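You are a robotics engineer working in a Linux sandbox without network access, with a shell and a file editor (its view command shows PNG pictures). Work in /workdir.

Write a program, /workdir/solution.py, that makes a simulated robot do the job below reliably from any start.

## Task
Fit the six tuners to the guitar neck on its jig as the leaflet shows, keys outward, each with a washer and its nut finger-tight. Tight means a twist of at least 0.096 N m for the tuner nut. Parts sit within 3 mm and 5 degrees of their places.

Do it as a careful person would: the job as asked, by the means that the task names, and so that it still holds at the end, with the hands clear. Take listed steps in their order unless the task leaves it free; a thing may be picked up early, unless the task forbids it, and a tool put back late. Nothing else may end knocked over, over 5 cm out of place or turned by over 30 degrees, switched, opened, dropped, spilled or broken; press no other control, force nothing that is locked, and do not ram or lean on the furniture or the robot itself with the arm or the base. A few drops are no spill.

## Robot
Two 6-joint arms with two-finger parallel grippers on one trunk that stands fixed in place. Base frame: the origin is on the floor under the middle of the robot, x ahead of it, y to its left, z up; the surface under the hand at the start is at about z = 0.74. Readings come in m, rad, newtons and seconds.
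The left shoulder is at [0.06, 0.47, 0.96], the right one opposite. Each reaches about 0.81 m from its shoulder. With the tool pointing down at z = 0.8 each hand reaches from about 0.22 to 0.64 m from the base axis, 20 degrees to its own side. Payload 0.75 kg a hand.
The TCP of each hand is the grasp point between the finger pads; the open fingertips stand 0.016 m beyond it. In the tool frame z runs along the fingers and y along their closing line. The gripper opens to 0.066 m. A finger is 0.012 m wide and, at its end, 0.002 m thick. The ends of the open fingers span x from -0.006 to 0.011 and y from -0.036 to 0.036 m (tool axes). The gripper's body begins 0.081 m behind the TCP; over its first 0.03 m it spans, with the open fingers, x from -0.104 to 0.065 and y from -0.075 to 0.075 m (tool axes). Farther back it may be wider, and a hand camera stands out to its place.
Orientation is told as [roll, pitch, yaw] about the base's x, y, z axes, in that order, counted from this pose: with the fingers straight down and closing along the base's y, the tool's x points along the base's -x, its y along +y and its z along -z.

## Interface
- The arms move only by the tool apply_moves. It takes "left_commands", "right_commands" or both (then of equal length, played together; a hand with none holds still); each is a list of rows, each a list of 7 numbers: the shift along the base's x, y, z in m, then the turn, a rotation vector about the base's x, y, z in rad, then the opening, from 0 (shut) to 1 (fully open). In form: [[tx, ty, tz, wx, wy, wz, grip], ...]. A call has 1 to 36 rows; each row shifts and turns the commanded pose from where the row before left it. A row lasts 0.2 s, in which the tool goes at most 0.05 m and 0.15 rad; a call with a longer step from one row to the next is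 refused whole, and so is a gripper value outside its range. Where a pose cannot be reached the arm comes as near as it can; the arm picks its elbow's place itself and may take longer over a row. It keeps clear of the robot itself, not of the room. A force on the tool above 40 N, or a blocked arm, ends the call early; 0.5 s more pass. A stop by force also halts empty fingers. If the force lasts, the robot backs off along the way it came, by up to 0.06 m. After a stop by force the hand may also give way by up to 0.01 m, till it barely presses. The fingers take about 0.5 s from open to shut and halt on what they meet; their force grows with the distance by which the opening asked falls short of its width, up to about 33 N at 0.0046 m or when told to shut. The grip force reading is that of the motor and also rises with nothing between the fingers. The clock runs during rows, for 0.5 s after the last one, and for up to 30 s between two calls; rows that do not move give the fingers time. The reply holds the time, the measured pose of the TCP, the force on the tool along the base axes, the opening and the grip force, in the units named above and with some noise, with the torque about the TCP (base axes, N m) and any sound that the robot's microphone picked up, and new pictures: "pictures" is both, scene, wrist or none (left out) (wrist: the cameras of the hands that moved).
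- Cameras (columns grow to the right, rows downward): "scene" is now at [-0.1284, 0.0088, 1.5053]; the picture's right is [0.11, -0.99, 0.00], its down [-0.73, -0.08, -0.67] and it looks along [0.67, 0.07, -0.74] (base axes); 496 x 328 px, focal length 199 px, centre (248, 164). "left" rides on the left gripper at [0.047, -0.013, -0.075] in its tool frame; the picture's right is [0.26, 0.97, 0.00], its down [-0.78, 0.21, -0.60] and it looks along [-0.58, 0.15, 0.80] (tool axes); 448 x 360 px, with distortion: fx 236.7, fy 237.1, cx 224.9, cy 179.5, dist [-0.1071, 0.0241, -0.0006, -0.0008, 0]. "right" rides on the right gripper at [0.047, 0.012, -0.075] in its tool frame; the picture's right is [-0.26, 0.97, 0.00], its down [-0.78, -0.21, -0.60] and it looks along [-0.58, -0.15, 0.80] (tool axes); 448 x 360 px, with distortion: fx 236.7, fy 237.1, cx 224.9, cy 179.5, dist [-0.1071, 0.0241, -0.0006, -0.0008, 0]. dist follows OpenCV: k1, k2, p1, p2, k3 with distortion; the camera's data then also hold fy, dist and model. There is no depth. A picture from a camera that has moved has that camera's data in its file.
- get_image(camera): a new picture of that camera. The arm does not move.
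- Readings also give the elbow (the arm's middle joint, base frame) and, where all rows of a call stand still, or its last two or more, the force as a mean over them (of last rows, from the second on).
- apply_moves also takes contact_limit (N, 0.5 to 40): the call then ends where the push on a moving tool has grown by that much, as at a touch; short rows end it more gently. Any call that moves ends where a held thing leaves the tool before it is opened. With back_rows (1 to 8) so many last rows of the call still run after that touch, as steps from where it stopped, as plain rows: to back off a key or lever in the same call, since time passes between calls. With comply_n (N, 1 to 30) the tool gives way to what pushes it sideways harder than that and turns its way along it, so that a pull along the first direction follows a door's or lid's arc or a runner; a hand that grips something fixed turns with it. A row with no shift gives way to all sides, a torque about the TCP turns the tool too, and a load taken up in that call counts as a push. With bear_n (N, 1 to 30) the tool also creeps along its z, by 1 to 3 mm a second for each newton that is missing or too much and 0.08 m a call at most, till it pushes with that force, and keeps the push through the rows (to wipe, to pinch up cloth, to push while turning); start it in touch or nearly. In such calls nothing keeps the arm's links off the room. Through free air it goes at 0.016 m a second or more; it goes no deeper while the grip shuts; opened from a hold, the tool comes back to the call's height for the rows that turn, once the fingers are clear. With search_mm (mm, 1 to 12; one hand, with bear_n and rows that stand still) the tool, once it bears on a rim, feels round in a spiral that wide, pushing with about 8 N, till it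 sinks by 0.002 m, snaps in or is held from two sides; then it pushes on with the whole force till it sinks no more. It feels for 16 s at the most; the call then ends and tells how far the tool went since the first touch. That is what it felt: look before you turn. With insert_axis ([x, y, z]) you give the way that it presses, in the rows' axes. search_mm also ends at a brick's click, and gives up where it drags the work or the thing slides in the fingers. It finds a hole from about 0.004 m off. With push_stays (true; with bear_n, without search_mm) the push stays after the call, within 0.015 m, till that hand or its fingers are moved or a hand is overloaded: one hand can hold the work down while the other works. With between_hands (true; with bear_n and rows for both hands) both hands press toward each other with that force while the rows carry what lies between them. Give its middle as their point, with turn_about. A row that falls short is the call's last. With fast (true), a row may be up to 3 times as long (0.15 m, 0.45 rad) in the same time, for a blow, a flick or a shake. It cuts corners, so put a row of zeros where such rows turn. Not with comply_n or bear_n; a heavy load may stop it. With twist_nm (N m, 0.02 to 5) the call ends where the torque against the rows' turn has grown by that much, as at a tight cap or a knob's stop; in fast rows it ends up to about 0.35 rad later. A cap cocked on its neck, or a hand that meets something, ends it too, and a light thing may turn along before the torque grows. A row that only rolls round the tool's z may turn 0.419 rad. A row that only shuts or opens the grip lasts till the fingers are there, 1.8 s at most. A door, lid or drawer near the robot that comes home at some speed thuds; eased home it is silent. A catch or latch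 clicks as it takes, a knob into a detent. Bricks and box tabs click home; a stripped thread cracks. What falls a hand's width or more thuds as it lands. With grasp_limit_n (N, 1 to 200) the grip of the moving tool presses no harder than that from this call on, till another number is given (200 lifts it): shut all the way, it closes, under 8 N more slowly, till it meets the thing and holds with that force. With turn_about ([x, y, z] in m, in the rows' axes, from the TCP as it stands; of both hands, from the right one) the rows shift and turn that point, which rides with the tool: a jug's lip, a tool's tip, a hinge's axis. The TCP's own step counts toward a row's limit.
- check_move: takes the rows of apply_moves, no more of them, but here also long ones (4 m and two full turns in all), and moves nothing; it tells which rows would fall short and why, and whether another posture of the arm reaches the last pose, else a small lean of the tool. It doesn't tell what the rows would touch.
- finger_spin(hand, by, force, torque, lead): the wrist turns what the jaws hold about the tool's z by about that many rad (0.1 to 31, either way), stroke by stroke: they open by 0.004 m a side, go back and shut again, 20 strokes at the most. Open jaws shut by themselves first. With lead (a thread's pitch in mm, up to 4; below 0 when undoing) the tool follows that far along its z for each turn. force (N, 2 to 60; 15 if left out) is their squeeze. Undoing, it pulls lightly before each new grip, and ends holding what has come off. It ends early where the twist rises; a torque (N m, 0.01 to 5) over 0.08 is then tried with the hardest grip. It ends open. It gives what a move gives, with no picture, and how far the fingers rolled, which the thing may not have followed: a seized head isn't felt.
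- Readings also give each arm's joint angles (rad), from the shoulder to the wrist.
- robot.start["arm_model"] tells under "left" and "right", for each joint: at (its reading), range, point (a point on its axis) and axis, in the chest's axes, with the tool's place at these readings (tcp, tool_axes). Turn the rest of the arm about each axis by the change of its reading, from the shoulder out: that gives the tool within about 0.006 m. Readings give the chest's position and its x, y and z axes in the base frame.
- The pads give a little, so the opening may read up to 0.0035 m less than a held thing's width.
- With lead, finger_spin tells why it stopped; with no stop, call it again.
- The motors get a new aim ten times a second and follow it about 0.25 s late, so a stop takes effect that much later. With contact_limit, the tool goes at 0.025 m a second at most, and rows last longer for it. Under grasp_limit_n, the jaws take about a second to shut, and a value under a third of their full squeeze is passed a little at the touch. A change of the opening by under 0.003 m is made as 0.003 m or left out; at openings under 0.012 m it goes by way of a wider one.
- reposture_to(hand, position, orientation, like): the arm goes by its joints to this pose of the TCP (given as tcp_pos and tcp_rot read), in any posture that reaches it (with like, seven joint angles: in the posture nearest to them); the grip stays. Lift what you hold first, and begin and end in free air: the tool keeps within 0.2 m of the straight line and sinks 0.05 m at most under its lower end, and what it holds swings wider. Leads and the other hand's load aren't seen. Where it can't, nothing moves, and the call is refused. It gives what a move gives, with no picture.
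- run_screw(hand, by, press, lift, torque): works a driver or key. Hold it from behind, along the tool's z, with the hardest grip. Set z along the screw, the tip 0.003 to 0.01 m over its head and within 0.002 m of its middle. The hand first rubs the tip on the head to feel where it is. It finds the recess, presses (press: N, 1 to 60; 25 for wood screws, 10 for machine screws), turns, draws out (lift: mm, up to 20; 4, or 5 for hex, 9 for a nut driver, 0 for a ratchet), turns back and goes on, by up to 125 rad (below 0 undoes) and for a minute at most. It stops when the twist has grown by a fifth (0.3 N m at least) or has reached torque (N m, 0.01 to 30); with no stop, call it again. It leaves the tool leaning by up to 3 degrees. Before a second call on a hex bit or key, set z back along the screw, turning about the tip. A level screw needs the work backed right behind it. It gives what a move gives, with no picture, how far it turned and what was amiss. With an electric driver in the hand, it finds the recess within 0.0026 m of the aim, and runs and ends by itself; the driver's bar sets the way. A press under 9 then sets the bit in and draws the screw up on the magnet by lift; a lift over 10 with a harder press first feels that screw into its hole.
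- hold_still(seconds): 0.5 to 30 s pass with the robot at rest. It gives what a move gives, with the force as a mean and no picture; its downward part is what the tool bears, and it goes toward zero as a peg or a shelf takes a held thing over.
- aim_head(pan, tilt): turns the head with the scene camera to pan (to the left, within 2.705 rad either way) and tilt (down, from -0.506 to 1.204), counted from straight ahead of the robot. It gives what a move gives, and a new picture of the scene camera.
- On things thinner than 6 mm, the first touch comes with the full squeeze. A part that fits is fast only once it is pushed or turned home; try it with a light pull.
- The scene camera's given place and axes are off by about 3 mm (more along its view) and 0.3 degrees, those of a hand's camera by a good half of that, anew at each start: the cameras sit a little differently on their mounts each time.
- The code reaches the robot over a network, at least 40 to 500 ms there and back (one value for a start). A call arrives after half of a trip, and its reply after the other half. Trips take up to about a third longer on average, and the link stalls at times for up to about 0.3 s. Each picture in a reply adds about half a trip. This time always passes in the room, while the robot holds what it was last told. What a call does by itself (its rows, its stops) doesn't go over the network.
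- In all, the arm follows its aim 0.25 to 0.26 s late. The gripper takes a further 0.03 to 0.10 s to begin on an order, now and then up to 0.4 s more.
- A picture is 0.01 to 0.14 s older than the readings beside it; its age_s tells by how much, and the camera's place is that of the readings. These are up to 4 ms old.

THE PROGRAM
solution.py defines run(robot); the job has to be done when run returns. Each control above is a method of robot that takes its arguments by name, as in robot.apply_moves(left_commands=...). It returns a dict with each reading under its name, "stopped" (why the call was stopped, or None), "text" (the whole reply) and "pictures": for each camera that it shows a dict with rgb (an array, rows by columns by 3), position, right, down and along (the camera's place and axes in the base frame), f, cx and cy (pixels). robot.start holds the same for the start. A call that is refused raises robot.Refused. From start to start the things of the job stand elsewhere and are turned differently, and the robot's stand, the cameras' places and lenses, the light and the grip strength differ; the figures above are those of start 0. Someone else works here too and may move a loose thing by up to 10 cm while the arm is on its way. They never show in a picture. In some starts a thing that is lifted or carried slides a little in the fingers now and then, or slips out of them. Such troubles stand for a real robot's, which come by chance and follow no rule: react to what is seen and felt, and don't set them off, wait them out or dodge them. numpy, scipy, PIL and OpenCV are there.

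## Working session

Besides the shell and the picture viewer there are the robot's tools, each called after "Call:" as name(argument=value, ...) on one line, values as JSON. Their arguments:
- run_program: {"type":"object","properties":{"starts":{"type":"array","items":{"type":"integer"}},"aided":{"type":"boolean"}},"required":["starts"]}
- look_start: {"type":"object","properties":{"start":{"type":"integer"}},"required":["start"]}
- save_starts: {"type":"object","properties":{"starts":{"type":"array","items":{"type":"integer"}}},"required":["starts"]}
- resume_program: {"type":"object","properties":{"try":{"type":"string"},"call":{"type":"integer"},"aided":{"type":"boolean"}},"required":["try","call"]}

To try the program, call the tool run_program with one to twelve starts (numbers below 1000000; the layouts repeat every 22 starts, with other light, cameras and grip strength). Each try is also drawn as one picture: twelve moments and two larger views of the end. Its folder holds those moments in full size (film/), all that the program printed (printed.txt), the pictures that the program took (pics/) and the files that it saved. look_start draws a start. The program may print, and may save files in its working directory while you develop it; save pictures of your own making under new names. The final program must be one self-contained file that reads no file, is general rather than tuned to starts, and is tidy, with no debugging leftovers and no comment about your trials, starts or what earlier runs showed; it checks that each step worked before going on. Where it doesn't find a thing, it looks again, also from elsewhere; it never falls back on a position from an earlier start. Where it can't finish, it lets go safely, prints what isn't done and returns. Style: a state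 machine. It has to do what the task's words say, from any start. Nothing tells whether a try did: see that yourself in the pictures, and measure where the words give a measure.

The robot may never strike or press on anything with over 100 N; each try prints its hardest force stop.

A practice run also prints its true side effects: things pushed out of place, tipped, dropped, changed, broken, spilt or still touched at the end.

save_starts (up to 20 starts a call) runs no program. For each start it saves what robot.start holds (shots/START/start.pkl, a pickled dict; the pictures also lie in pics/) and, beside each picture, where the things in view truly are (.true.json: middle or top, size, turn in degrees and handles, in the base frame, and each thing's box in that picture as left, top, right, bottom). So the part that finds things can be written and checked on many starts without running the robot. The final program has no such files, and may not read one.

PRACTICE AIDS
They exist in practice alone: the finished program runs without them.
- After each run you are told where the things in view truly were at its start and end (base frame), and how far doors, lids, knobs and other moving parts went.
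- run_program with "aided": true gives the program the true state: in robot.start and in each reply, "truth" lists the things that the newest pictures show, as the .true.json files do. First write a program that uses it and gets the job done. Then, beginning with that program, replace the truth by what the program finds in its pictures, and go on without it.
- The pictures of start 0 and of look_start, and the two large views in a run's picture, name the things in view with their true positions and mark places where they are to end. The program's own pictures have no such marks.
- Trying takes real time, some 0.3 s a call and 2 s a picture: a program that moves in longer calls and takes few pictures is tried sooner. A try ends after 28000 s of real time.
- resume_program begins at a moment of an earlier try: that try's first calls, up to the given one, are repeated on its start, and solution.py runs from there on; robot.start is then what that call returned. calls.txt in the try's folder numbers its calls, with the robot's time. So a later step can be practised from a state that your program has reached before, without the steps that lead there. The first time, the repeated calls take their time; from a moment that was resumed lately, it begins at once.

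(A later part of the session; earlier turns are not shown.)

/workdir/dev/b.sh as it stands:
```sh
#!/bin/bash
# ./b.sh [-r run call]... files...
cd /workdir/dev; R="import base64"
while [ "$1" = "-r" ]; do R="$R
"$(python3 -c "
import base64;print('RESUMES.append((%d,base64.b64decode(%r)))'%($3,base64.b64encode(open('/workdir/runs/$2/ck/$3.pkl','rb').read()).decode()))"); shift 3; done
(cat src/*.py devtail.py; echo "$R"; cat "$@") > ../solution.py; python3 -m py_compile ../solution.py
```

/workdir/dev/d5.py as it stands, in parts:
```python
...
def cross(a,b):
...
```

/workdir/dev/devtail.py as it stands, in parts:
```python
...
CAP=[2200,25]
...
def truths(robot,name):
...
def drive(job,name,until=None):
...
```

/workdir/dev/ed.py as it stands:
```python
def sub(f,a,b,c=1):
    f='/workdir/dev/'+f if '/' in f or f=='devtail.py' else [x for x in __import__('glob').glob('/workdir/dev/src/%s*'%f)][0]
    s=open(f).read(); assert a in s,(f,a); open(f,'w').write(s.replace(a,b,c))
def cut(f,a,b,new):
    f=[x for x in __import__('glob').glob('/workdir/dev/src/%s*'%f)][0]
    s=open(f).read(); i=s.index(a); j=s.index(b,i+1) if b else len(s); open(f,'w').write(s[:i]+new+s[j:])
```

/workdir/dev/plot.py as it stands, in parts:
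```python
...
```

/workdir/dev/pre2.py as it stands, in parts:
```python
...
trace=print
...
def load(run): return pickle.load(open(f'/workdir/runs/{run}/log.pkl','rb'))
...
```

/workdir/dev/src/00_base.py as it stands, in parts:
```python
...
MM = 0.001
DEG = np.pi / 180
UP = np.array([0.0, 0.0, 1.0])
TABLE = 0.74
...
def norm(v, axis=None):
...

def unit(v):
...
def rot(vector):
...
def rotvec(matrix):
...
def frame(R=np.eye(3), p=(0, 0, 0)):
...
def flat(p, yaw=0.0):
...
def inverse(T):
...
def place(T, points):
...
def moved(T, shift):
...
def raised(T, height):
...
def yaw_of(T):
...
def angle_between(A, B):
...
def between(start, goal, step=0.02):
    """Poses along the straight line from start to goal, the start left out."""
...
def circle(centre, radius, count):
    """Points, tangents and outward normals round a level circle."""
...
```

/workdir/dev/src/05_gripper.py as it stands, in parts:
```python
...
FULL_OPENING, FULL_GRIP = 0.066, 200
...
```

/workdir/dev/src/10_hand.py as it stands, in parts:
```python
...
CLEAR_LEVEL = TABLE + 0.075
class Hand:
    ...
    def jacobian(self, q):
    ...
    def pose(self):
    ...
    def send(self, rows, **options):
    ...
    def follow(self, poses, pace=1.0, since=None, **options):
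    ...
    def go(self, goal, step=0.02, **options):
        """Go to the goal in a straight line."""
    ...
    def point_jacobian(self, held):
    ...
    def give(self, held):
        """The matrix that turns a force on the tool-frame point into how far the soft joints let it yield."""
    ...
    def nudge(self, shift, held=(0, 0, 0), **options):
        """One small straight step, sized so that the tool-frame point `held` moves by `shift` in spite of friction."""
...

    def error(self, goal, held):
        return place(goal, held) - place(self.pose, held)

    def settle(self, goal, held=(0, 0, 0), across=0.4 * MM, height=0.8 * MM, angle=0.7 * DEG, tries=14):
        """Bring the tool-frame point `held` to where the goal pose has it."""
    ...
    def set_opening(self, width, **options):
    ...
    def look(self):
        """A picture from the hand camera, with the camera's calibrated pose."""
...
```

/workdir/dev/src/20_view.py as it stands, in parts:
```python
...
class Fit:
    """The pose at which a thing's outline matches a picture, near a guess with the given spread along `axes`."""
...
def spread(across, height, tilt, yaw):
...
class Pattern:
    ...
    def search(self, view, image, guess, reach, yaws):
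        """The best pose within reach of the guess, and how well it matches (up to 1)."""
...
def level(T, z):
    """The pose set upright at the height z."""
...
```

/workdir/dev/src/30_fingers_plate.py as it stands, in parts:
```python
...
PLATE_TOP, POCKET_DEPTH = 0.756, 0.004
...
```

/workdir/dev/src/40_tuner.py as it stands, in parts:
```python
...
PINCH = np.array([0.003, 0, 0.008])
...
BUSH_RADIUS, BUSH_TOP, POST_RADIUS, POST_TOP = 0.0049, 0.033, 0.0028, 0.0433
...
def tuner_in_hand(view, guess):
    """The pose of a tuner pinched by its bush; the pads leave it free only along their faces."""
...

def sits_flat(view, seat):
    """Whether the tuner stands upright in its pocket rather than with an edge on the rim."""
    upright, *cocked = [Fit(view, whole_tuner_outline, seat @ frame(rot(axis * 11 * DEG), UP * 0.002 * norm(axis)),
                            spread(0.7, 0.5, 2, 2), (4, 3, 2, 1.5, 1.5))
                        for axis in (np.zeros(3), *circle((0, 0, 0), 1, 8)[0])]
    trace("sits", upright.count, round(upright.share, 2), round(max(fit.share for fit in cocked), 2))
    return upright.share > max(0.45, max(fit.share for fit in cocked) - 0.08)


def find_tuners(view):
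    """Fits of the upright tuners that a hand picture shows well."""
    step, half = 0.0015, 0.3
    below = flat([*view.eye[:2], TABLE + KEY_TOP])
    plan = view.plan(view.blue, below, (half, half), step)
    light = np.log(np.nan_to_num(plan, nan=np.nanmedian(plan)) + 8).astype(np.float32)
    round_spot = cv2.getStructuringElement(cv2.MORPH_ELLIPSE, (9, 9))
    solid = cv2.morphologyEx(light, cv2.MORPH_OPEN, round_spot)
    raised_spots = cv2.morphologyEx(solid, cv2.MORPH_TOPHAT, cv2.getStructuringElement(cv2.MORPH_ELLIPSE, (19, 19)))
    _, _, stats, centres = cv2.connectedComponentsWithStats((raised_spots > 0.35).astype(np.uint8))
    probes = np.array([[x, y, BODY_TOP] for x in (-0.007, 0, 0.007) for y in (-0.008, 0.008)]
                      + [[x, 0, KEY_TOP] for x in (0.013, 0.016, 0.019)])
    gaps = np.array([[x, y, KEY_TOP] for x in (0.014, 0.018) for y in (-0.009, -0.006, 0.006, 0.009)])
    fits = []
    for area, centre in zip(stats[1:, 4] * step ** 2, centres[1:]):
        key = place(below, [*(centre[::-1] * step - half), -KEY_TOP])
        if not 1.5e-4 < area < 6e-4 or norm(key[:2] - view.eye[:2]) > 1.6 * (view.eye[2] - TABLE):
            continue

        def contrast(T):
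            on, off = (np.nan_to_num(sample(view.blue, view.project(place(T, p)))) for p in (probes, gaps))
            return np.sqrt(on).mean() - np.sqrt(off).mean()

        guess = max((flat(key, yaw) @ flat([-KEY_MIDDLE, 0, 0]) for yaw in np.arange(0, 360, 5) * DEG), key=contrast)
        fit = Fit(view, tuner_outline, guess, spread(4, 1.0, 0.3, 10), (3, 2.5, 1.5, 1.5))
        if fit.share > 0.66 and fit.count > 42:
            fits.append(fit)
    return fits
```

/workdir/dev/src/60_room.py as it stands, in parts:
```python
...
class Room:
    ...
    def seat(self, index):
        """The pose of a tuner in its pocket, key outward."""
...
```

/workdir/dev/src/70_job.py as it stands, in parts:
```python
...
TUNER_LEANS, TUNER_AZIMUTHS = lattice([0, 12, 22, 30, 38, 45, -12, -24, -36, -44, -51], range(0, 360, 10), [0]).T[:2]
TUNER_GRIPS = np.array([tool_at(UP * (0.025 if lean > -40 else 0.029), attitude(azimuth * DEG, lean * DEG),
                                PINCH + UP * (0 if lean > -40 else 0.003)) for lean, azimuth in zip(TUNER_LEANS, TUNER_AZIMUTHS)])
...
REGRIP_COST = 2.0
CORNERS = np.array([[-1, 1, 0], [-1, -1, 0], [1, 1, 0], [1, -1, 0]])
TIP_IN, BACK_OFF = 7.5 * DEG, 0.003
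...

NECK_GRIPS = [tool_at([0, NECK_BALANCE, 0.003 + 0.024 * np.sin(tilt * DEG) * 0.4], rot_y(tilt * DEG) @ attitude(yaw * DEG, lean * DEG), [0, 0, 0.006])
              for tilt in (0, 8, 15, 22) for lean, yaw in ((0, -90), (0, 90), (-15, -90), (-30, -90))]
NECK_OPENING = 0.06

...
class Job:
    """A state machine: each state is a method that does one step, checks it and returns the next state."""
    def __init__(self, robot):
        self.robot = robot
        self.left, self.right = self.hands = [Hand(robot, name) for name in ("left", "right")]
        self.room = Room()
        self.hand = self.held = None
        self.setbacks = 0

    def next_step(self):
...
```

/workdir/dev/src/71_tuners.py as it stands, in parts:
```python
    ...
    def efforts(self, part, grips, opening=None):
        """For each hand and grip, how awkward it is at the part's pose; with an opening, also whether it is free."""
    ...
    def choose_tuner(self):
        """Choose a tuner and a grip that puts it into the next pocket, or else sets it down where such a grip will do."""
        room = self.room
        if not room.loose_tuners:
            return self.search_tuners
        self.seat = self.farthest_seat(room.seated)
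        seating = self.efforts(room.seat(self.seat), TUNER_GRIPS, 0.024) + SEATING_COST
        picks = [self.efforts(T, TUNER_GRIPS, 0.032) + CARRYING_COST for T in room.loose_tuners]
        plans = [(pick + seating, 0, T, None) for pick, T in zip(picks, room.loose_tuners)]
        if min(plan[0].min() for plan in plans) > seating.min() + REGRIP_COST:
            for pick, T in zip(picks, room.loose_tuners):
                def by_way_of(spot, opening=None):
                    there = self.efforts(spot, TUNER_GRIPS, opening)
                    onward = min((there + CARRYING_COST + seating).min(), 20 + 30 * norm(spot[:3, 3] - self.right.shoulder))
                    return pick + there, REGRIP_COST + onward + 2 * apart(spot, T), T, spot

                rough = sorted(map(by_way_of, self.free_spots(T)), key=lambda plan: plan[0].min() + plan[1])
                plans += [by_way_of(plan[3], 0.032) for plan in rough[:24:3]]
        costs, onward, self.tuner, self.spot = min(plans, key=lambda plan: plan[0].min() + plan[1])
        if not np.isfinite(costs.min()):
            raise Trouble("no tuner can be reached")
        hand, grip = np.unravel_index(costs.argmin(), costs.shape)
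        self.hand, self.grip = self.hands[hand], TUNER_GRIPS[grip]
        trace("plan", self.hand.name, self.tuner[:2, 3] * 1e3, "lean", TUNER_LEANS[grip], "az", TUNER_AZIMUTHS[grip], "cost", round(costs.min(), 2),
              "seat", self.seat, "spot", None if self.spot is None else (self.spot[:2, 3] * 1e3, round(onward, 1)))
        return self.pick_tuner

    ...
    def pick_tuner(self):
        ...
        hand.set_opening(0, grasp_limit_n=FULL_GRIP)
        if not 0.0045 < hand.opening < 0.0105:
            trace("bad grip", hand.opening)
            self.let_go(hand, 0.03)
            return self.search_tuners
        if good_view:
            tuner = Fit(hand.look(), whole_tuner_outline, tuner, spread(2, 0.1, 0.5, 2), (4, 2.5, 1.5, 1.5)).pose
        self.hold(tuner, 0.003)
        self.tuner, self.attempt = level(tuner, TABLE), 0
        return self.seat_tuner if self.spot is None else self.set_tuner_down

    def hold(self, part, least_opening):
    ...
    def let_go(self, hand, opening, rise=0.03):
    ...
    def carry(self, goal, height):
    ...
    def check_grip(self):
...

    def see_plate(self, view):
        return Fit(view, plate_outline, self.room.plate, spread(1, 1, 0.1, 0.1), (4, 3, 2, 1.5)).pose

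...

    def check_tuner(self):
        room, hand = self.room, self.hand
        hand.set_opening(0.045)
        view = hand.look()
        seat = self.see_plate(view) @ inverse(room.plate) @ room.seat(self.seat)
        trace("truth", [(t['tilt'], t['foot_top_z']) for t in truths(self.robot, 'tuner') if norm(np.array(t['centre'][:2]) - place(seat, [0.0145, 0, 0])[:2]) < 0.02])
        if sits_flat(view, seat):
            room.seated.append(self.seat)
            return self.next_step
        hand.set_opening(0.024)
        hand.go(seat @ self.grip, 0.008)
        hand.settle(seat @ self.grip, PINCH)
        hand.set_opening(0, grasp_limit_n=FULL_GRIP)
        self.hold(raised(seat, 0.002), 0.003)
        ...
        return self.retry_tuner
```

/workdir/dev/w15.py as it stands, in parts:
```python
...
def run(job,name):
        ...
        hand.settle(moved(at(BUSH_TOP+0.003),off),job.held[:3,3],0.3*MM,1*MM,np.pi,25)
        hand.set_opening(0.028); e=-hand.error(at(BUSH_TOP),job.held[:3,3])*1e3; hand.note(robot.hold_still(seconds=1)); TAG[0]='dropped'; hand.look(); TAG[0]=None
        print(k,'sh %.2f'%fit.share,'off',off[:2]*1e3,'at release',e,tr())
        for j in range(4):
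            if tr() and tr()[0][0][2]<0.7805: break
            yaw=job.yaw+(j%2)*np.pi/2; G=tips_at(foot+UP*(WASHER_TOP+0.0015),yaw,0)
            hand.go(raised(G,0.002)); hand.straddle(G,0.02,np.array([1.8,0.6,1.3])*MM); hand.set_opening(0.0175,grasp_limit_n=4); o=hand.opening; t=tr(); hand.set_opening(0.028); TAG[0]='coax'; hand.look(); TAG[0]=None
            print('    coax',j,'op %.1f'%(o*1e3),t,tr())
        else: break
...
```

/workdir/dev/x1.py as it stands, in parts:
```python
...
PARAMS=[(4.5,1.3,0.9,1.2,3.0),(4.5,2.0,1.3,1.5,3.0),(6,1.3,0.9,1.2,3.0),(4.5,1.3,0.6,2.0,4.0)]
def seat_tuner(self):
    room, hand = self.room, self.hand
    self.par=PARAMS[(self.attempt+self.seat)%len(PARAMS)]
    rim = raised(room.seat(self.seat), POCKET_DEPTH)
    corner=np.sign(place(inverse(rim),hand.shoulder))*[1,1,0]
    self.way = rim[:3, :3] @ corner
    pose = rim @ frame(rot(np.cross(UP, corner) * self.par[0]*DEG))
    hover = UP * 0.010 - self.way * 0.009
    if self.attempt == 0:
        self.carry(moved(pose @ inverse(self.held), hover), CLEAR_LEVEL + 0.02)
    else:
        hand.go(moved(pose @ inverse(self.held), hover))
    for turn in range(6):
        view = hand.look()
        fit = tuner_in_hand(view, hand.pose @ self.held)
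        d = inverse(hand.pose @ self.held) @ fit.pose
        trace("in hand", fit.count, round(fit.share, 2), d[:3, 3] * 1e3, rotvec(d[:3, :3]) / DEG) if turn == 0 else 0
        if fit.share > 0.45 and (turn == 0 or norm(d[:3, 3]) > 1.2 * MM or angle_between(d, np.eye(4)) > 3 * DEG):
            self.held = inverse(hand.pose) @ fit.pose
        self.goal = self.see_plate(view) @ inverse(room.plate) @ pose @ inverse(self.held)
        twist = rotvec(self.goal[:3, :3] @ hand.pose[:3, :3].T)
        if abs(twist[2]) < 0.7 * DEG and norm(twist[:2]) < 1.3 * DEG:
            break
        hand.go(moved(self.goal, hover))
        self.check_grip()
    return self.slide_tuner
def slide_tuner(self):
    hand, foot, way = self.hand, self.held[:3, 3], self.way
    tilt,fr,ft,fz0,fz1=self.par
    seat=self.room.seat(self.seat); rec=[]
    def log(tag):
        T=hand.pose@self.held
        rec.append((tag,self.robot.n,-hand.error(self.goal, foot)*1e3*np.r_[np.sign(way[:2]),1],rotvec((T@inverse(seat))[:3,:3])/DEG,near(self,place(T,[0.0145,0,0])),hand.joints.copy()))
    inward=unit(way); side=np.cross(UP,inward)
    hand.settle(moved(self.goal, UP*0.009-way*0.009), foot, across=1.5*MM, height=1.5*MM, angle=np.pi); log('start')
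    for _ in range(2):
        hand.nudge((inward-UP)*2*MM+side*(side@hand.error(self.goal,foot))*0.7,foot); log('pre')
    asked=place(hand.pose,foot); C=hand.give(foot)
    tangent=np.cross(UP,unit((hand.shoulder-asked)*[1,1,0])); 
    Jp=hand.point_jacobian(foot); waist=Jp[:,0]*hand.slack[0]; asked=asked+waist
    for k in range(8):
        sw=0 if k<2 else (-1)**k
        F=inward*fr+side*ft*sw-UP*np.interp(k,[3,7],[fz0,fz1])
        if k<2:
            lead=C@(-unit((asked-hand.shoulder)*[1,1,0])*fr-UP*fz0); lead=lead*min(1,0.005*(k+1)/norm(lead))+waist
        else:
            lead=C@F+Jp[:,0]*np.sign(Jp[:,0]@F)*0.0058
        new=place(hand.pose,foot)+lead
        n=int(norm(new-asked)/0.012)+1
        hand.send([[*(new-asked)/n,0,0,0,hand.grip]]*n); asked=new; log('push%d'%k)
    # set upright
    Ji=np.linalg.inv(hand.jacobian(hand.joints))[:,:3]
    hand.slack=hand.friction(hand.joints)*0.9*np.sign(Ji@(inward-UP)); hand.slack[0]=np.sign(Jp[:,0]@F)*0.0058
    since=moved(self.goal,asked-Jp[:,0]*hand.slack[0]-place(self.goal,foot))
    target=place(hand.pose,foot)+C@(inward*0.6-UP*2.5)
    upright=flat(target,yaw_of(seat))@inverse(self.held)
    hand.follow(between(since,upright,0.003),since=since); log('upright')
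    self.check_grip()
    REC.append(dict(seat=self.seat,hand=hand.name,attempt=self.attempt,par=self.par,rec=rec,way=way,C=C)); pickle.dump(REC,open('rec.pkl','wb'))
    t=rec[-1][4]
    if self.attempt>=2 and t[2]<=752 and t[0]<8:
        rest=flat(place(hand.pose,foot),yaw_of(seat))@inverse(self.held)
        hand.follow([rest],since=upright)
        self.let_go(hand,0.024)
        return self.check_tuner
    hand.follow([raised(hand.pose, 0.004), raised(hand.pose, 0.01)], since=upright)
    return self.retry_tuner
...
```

```bash
cd /workdir/dev; python3 - <<'E'
from ed import *
sub('10','''    def error(self, goal, held):''','''    def press(self, force, held, way):
        """Aim so far beyond the tool-frame point that, going its way, it pushes on what it meets with about this force."""
        q, J, to_joints = self.joints, self.point_jacobian(held), np.linalg.inv(self.jacobian(self.joints))[:, :3]
        friction = self.friction(q) * 0.92 * np.clip(to_joints @ way * 10, -1, 1)
        step = np.round(self.give(held) @ force + J @ (friction - self.slack), 4)
        parts = int(norm(step) / 0.012) + 1
        self.send([[*step / parts, 0, 0, 0, self.grip]] * parts)
        self.slack = self.slack + to_joints @ step - (self.joints - q)

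    def error(self, goal, held):''')
cut('71','    def seat_tuner(self):','    def see_plate','''    def seat_tuner(self):
        """Tip the tuner towards the pocket's corner that is nearest to the shoulder, and line it up by a picture of both."""
        room, hand = self.room, self.hand
        rim = raised(room.seat(self.seat), POCKET_DEPTH)
        self.inward = unit((hand.shoulder - rim[:3, 3]) * [1, 1, 0])
        tipped = rim @ frame(rot(np.cross(UP, np.sign(self.inward @ rim[:3, :3])) * TIP_IN))
        hover = UP * 0.010 - self.inward * 0.013
        self.carry(moved(tipped @ inverse(self.held), hover), CLEAR_LEVEL + 0.02)
        for turn in range(5):
            view = hand.look()
            if turn == 0:
                fit = tuner_in_hand(view, hand.pose @ self.held)
                d = inverse(hand.pose @ self.held) @ fit.pose
                trace("in hand", fit.count, round(fit.share, 2), d[:3, 3] * 1e3, rotvec(d[:3, :3]) / DEG)
                if fit.share > 0.45:
                    self.held = inverse(hand.pose) @ fit.pose
            self.goal = self.see_plate(view) @ inverse(room.plate) @ tipped @ inverse(self.held)
            twist = rotvec(self.goal[:3, :3] @ hand.pose[:3, :3].T)
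            if abs(twist[2]) < 0.7 * DEG and norm(twist[:2]) < 1.3 * DEG:
                break
            hand.go(moved(self.goal, hover))
            self.check_grip()
        return self.slide_tuner

''')
cut('71','    def slide_tuner(self):','    def check_tuner','''    def slide_tuner(self):
        """Dip the low corner into the pocket and draw it gently along the rim until both walls hold it."""
        hand, foot, inward = self.hand, self.held[:3, 3], self.inward
        side, way = np.cross(UP, inward), inward - UP
        hand.settle(moved(self.goal, UP * 0.009 - inward * 0.013), foot, across=1.5 * MM, height=1.5 * MM, angle=np.pi)
        self.rec = []; self.log('start')
        for _ in range(2):
            hand.nudge(way * 2 * MM + 0.7 * side * (side @ hand.error(self.goal, foot)), foot)
            self.log('pre')
        offsets = []
        for sway, strength in ((0, 0.6), (0, 1), *[(1, 1), (-1, 1)] * 5):
            hand.press((inward * DRAG_FORCE - UP * DRAG_WEIGHT) * strength + side * sway * SWAY_FORCE, foot, way + side * sway)
            self.log('push')
            offsets.append(-hand.error(self.goal, foot))
            if offsets[-1] @ inward > 0.006 or abs(offsets[-1] @ side) > 0.014:
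                self.log('end')
                return self.withdraw_tuner
            if len(offsets) > 3 and norm((offsets[-1] - offsets[-2])[:2]) < 1.3 * MM and offsets[-1] @ inward > -0.004:
                break
        self.rim = np.median(offsets[1:4], axis=0)[2]
        return self.right_tuner

    def right_tuner(self):
        """Twist the tuner a little to and fro, so that it sinks, and set it upright under a light push."""
        hand, foot = self.hand, self.held[:3, 3]
        hand.press(self.inward * DRAG_FORCE * 0.8 - UP * 2, foot, self.inward - UP)
        self.log('press')
        if WIGGLE:
            hand.send([[0, 0, 0, *hand.pose[:3, 2] * k * DEG, hand.grip] for k in (1.2, 1.2, 0, -1.6, -1.6, -1.6, 0, 1.2, 1.2)])
            self.log('wiggle')
        push = hand.give(foot) @ (self.inward * 0.6 - UP * 2.5)
        upright = flat(place(hand.pose, foot), yaw_of(self.room.seat(self.seat))) @ inverse(self.held)
        hand.follow([moved(T, push) for T in between(hand.pose, upright, 0.0008)])
        self.log('upright')
        sunk = self.rim + hand.error(self.goal, foot)[2]
        hand.follow([moved(upright, -hand.error(upright, foot))], since=moved(upright, push))
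        self.log('end')
        self.check_grip()
        trace("sunk %.1f" % (sunk * 1e3))
        if sunk < 2 * MM:
            return self.withdraw_tuner
        self.release = hand.pose
        self.let_go(hand, 0.024)
        return self.check_tuner

    def withdraw_tuner(self):
        """A tuner that didn't go in has turned in the fingers, so it is set down and gripped afresh."""
        self.hand.go(raised(self.hand.pose, 0.014), 0.005)
        self.failed_grips.append((self.seat, self.hand, self.grip))
        self.spot = self.tuner
        return self.set_tuner_down

''')
cut('71','        hand.set_opening(0.024)\n        hand.go(seat @ self.grip',None,'''        hand.set_opening(0.028)
        hand.go(self.release, 0.008)
        hand.settle(self.release, PINCH)
        hand.set_opening(0, grasp_limit_n=FULL_GRIP)
        self.hold(raised(seat, 0.002), 0.003)
        return self.withdraw_tuner
''')
sub('71',"        self.tuner, self.attempt = level(tuner, TABLE), 0","        self.tuner = level(tuner, TABLE)")
sub('71','''        picks = [self.efforts(T''','''        for seat, hand, grip in self.failed_grips:
            if seat == self.seat:
                seating[self.hands.index(hand)] += [0.5 * (angle_between(G, grip) < 25 * DEG) for G in TUNER_GRIPS]
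        picks = [self.efforts(T''')
cut('70','CORNERS = ','\n\nNECK_GRIPS','''TIP_IN, DRAG_FORCE, DRAG_WEIGHT, SWAY_FORCE = 5 * DEG, 1.3, 1.3, 0.8
WIGGLE = True
''')
sub('70','        self.setbacks = 0\n','        self.setbacks, self.failed_grips = 0, []\n')
cut('40','def sits_flat','def find_tuners','''def post_likeness(view, T):
    """How much the picture shows an evenly coloured disc with a clear rim where the tuner's post should end."""
    step = 0.25 * MM
    plan = np.dstack([view.plan(channel, raised(T, POST_TOP), (0.0045, 0.0045), step) for channel in cv2.split(np.sqrt(view.rgb))])
    slopes = np.stack(np.gradient(np.nan_to_num(plan), axis=(0, 1)), -1)
    grid = np.moveaxis(np.mgrid[-14:15, -14:15], 0, -1) * step

    def mean(values, weights):
        return cv2.matchTemplate(values.astype(np.float32), (weights / weights.sum()).astype(np.float32), cv2.TM_CCORR)

    rough = mean(norm(norm(slopes, 3), 2), norm(grid, 2) < 1.7 * MM)
    rim = [mean(norm(slopes @ way, 2), np.exp(-0.5 * (norm(grid - way * 2.55 * MM, 2) / step) ** 2))
           for way in circle((0, 0, 0), 1, 16)[0][:, :2]]
    return float((np.log(np.add(rim, 0.05)).mean(0) - np.log(rough + 0.08)).max())


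def sits_flat(view, seat):
    """Whether the tuner stands upright in its pocket rather than with an edge on the rim."""
    fit = Fit(view, whole_tuner_outline, seat, spread(0.5, 0.3, 0.5, 1), (3, 2, 1.5, 1.5))
    trace("sits", fit.count, round(fit.share, 2), (fit.pose[:3, 3] - seat[:3, 3]) * 1e3, round(post_likeness(view, seat), 2))
    return fit.share > 0.45 and post_likeness(view, seat) > 0.25


''')
E
cat > x2.py <<'E'
CAP[0]=600
REC=[]
def near(self,p):
    t=[t for t in truths(self.robot,'tuner') if norm(np.array(t['centre'][:2])-p[:2])<0.03]
    t=min(t,key=lambda t:norm(np.array(t['centre'][:2])-p[:2])) if t else None
    return (t['tilt'],t['yaw'],round(t['foot_top_z'][0]*1e3),round(t['foot_top_z'][1]*1e3)) if t else (np.nan,)*4
def log(self,tag):
    hand,foot=self.hand,self.held[:3,3]; T=hand.pose@self.held; seat=self.room.seat(self.seat)
    self.rec.append((tag,self.robot.n,-hand.error(self.goal, foot)*1e3*np.r_[np.sign(self.inward[:2]),1],rotvec((T@inverse(seat))[:3,:3])/DEG,near(self,place(T,[0.0145,0,0])),hand.joints.copy()))
    if tag=='end':
        g=[k for k,G in enumerate(TUNER_GRIPS) if np.allclose(G,self.grip)][0]
        REC.append(dict(seat=self.seat,hand=hand.name,par=(TUNER_LEANS[g],TUNER_AZIMUTHS[g]),rec=self.rec,rim=getattr(self,'rim',0))); pickle.dump(REC,open('rec.pkl','wb'))
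Job.log=log
@dev
def run(job,name):
    drive(job,name,'find_neck')
E
cat > x2a.py <<'E'
from pre2 import *
import re
n=ok=0
for d in sorted(glob.glob('/workdir/runs/%s_*'%sys.argv[1])):
    txt=open(d+'/out.txt').read()
    try: R=pickle.load(open(d+'/rec.pkl','rb'))
    except: R=[]
    print('#',d[-7:],txt.strip().split('\n')[-1][:60],[l[:90] for l in txt.split('\n') if 'TROUBLE' in l or 'stopped' in l][:4])
    blocks=re.split(r'== seat_tuner',txt)[1:]; blocks=[b for b in blocks if '== right_tuner' in b or '== withdraw_tuner' in b]
    for r,b in zip(R,blocks):
        m=re.search(r'truth \[\((\d+), \[([\d.]+).*\nsits (.*)',b); good=bool(m) and int(m.group(1))<=1 and float(m.group(2))<0.7525; acc=bool(m) and 'withdraw' not in b
        n+=1; ok+=good
        if good and acc and len(sys.argv)<3: continue
        s=re.search('sunk (.*)',b)
        print(r['hand'][0],r['seat'],'%d/%d'%r['par'],' | '.join((tag[0] if tag!='push' else '')+'%.1f,%.1f,%.1f t%.0f'%(*p,t[0]) for tag,_,p,rv,t,q in r['rec'][2:-1]),'y%.0f f%.0f'%r['rec'][-1][4][1:3],'sunk',s and s.group(1),m and m.groups(),'OK' if good and acc else 'FALSE' if good!=acc else 'XX')
print(ok,'of',n)
E
./b.sh x2.py
```

```text
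(no output)
```

Call:
run_program(starts=[0,2,10,11,13,19], aided=true)

```text
start 0: the program ran to its end; ended at 765 s after 514 calls; force stops 0; side effects: none; picture: runs/051_start0/film.png
truly, at the start (base frame, m): guitar neck middle [0.379, 0.163, 0.754], turned -88.0 degrees; tuner middle [0.489, -0.468, 0.762], turned -85.0 degrees; tuner middle [0.569, -0.462, 0.762], turned 33.0 degrees; fibre washer middle [0.616, -0.27, 0.761], turned -91.0 degrees; tuner middle [0.502, -0.208, 0.762], turned -17.0 degrees; fibre washer middle [0.65, -0.271, 0.761], turned -91.0 degrees; tuner middle [0.483, -0.285, 0.762], turned 69.0 degrees; fibre washer middle [0.581, -0.303, 0.761], turned -91.0 degrees; tuner middle [0.4, -0.276, 0.762], turned 143.0 degrees; fibre washer middle [0.615, -0.304, 0.761], turned -91.0 degrees; tuner middle [0.72, -0.256, 0.762], turned 58.0 degrees; fibre washer middle [0.649, -0.305, 0.761], turned -91.0 degrees; tuner nut middle [0.58, -0.337, 0.763], turned -91.0 degrees; tuner nut middle [0.614, -0.338, 0.763], turned -91.0 degrees; tuner nut middle [0.648, -0.339, 0.763], turned -91.0 degrees; tuner nut middle [0.579, -0.371, 0.763], turned -91.0 degrees
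truly, at the end (base frame, m): guitar neck middle [0.379, 0.163, 0.754], turned -88.0 degrees; tuner middle [0.582, -0.085, 0.774], turned 89.0 degrees; tuner middle [0.582, -0.123, 0.774], turned 90.0 degrees; tuner middle [0.504, -0.046, 0.774], turned -90.0 degrees; tuner middle [0.504, -0.084, 0.774], turned -91.0 degrees; tuner middle [0.582, -0.046, 0.774], turned 89.0 degrees; tuner middle [0.503, -0.122, 0.774], turned -90.0 degrees; peg board middle [0.614, -0.321, 0.752], turned -91.0 degrees; tuner leaflet middle [0.793, 0.088, 0.873], turned -102.0 degrees; tail block middle [0.508, 0.845, 0.76], turned 0.0 degrees

start 2: the program ran to its end; ended at 846 s after 600 calls; force stops 0; side effects: nk tuner1 is still touched; picture: runs/051_start2/film.png
truly, at the start (base frame, m): guitar neck middle [0.283, 0.322, 0.754], turned -92.0 degrees; tuner middle [0.403, -0.177, 0.762], turned 25.0 degrees; fibre washer middle [0.486, -0.033, 0.761], turned -91.0 degrees; tuner middle [0.564, -0.24, 0.762], turned -36.0 degrees; tuner middle [0.282, -0.197, 0.762], turned -92.0 degrees; tuner middle [0.386, -0.044, 0.762], turned -172.0 degrees; fibre washer middle [0.485, -0.067, 0.761], turned -91.0 degrees; tuner middle [0.301, -0.072, 0.762], turned -109.0 degrees; tuner middle [0.681, -0.141, 0.762], turned 30.0 degrees; tuner nut middle [0.485, -0.101, 0.763], turned -91.0 degrees; tuner nut middle [0.519, -0.135, 0.763], turned -91.0 degrees; tuner leaflet middle [0.648, 0.236, 0.873], turned -79.0 degrees
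truly, at the end (base frame, m): guitar neck middle [0.283, 0.322, 0.754], turned -92.0 degrees; tuner middle [0.314, -0.055, 0.764], turned 113.0 degrees; tuner middle [0.564, -0.24, 0.762], turned -36.0 degrees; tuner middle [0.28, -0.197, 0.762], turned -93.0 degrees; tuner middle [0.404, 0.154, 0.774], turned -92.0 degrees; tuner middle [0.482, 0.154, 0.774], turned 89.0 degrees; tuner middle [0.681, -0.141, 0.762], turned 30.0 degrees; peg board middle [0.519, -0.084, 0.752], turned -91.0 degrees

start 10: the program ran to its end; ended at 394 s after 261 calls; force stops 0; side effects: none; picture: runs/051_start10/film.png
truly, at the start (base frame, m): guitar neck middle [0.227, 0.4, 0.754], turned -87.0 degrees; tuner middle [0.496, 0.077, 0.762], turned -12.0 degrees; fibre washer middle [0.501, -0.086, 0.761], turned -63.0 degrees; tuner middle [0.246, -0.141, 0.762], turned 138.0 degrees; fibre washer middle [0.531, -0.071, 0.761], turned -63.0 degrees; tuner middle [0.354, -0.146, 0.762], turned -164.0 degrees; fibre washer middle [0.562, -0.056, 0.761], turned -63.0 degrees; tuner middle [0.354, -0.214, 0.762], turned 136.0 degrees; fibre washer middle [0.516, -0.117, 0.761], turned -63.0 degrees; tuner middle [0.242, -0.216, 0.762], turned -148.0 degrees; fibre washer middle [0.546, -0.102, 0.761], turned -63.0 degrees; tuner middle [0.39, -0.052, 0.762], turned -136.0 degrees; fibre washer middle [0.577, -0.086, 0.761], turned -63.0 degrees; tuner nut middle [0.531, -0.147, 0.763], turned -63.0 degrees; tuner nut middle [0.562, -0.132, 0.763], turned -63.0 degrees; tuner nut middle [0.592, -0.117, 0.763], turned -63.0 degrees
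truly, at the end (base frame, m): guitar neck middle [0.227, 0.4, 0.754], turned -87.0 degrees; tuner middle [0.432, 0.154, 0.774], turned 89.0 degrees; tuner middle [0.353, 0.078, 0.774], turned -90.0 degrees; tuner middle [0.432, 0.078, 0.774], turned 89.0 degrees; tuner middle [0.353, 0.116, 0.774], turned -91.0 degrees; tuner middle [0.432, 0.116, 0.774], turned 90.0 degrees; tuner middle [0.353, 0.154, 0.774], turned -91.0 degrees; peg board middle [0.554, -0.117, 0.752], turned -63.0 degrees; tuner leaflet middle [0.658, 0.325, 0.873], turned -98.0 degrees

start 11: the program ran to its end; ended at 725 s after 516 calls; force stops 0; side effects: none; picture: runs/051_start11/film.png
truly, at the start (base frame, m): guitar neck middle [0.245, 0.094, 0.754], turned -98.0 degrees; tuner middle [0.335, -0.425, 0.762], turned 178.0 degrees; fibre washer middle [0.429, -0.201, 0.761], turned -90.0 degrees; tuner middle [0.551, -0.128, 0.762], turned -134.0 degrees; fibre washer middle [0.463, -0.201, 0.761], turned -90.0 degrees; tuner middle [0.363, -0.215, 0.762], turned 15.0 degrees; fibre washer middle [0.497, -0.201, 0.761], turned -90.0 degrees; tuner middle [0.673, -0.192, 0.762], turned -118.0 degrees; fibre washer middle [0.429, -0.235, 0.761], turned -90.0 degrees; tuner middle [0.565, -0.288, 0.762], turned 39.0 degrees; fibre washer middle [0.463, -0.235, 0.761], turned -90.0 degrees; tuner middle [0.322, -0.356, 0.762], turned -79.0 degrees; fibre washer middle [0.497, -0.235, 0.761], turned -90.0 degrees; tuner nut middle [0.429, -0.269, 0.763], turned -90.0 degrees; tuner nut middle [0.463, -0.269, 0.763], turned -90.0 degrees; tuner nut middle [0.497, -0.269, 0.763], turned -90.0 degrees
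truly, at the end (base frame, m): guitar neck middle [0.245, 0.094, 0.754], turned -98.0 degrees; tuner middle [0.432, 0.004, 0.774], turned 90.0 degrees; fibre washer middle [0.429, -0.201, 0.761], turned -90.0 degrees; tuner middle [0.354, -0.034, 0.774], turned -90.0 degrees; fibre washer middle [0.463, -0.201, 0.761], turned -90.0 degrees; tuner middle [0.354, 0.004, 0.774], turned -91.0 degrees; fibre washer middle [0.497, -0.201, 0.761], turned -90.0 degrees; tuner middle [0.354, -0.072, 0.774], turned -90.0 degrees; fibre washer middle [0.429, -0.235, 0.761], turned -90.0 degrees; tuner middle [0.432, -0.034, 0.774], turned 90.0 degrees; fibre washer middle [0.463, -0.235, 0.761], turned -90.0 degrees; tuner middle [0.432, -0.072, 0.774], turned 89.0 degrees; fibre washer middle [0.497, -0.235, 0.761], turned -90.0 degrees; tuner nut middle [0.429, -0.269, 0.763], turned -90.0 degrees; tuner nut middle [0.463, -0.269, 0.763], turned -90.0 degrees; tuner nut middle [0.497, -0.269, 0.763], turned -90.0 degrees

start 13: the program ran to its end; ended at 629 s after 372 calls; force stops 0; side effects: none; picture: runs/051_start13/film.png
truly, at the start (base frame, m): guitar neck middle [0.374, 0.273, 0.754], turned -89.0 degrees; tuner middle [0.448, -0.324, 0.762], turned 145.0 degrees; fibre washer middle [0.543, -0.132, 0.761], turned -106.0 degrees; tuner middle [0.356, -0.085, 0.762], turned 128.0 degrees; fibre washer middle [0.576, -0.141, 0.761], turned -106.0 degrees; tuner middle [0.381, -0.15, 0.762], turned 68.0 degrees; fibre washer middle [0.609, -0.151, 0.761], turned -106.0 degrees; tuner middle [0.45, 0.142, 0.762], turned 178.0 degrees; fibre washer middle [0.534, -0.165, 0.761], turned -106.0 degrees; tuner middle [0.627, 0.165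, 0.762], turned -152.0 degrees; fibre washer middle [0.566, -0.174, 0.761], turned -106.0 degrees; tuner middle [0.653, -0.324, 0.762], turned -23.0 degrees; fibre washer middle [0.599, -0.184, 0.761], turned -106.0 degrees; tuner nut middle [0.524, -0.197, 0.763], turned -106.0 degrees; tuner nut middle [0.557, -0.207, 0.763], turned -106.0 degrees; tuner nut middle [0.59, -0.216, 0.763], turned -106.0 degrees
truly, at the end (base frame, m): guitar neck middle [0.374, 0.273, 0.754], turned -89.0 degrees; tuner middle [0.582, 0.016, 0.774], turned 90.0 degrees; fibre washer middle [0.543, -0.132, 0.761], turned -106.0 degrees; tuner middle [0.582, -0.023, 0.774], turned 90.0 degrees; fibre washer middle [0.576, -0.141, 0.761], turned -106.0 degrees; tuner middle [0.503, 0.016, 0.774], turned -90.0 degrees; fibre washer middle [0.609, -0.151, 0.761], turned -106.0 degrees; tuner middle [0.582, 0.054, 0.774], turned 90.0 degrees; fibre washer middle [0.534, -0.165, 0.761], turned -106.0 degrees; tuner middle [0.504, 0.054, 0.774], turned -91.0 degrees; fibre washer middle [0.566, -0.174, 0.761], turned -106.0 degrees; tuner middle [0.504, -0.022, 0.774], turned -90.0 degrees; fibre washer middle [0.599, -0.184, 0.761], turned -106.0 degrees; tuner nut middle [0.59, -0.216, 0.763], turned -106.0 degrees; peg board middle [0.562, -0.19, 0.752], turned -106.0 degrees; tuner leaflet middle [0.829, 0.068, 0.873], turned -78.0 degrees

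start 19: the program ran to its end; ended at 881 s after 523 calls; force stops 0; side effects: none; picture: runs/051_start19/film.png
truly, at the start (base frame, m): guitar neck middle [0.294, 0.297, 0.754], turned -89.0 degrees; tuner middle [0.331, -0.305, 0.762], turned -91.0 degrees; fibre washer middle [0.476, -0.144, 0.761], turned -98.0 degrees; tuner middle [0.34, -0.099, 0.762], turned -164.0 degrees; fibre washer middle [0.51, -0.149, 0.761], turned -98.0 degrees; tuner middle [0.248, -0.061, 0.762], turned -32.0 degrees; fibre washer middle [0.544, -0.153, 0.761], turned -98.0 degrees; tuner middle [0.403, -0.162, 0.762], turned -178.0 degrees; fibre washer middle [0.472, -0.178, 0.761], turned -98.0 degrees; tuner middle [0.676, -0.074, 0.762], turned -87.0 degrees; fibre washer middle [0.506, -0.182, 0.761], turned -98.0 degrees; tuner middle [0.3, -0.214, 0.762], turned -119.0 degrees; fibre washer middle [0.539, -0.187, 0.761], turned -98.0 degrees; tuner nut middle [0.468, -0.212, 0.763], turned -98.0 degrees; tuner nut middle [0.501, -0.216, 0.763], turned -98.0 degrees; tuner nut middle [0.535, -0.22, 0.763], turned -98.0 degrees
truly, at the end (base frame, m): guitar neck middle [0.294, 0.297, 0.754], turned -89.0 degrees; tuner middle [0.404, 0.016, 0.774], turned -90.0 degrees; tuner middle [0.483, -0.022, 0.774], turned 90.0 degrees; tuner middle [0.483, 0.054, 0.774], turned 90.0 degrees; tuner middle [0.404, 0.054, 0.774], turned -90.0 degrees; tuner middle [0.676, -0.074, 0.762], turned -87.0 degrees; tuner middle [0.482, 0.016, 0.774], turned 90.0 degrees; peg board middle [0.503, -0.199, 0.752], turned -98.0 degrees
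```

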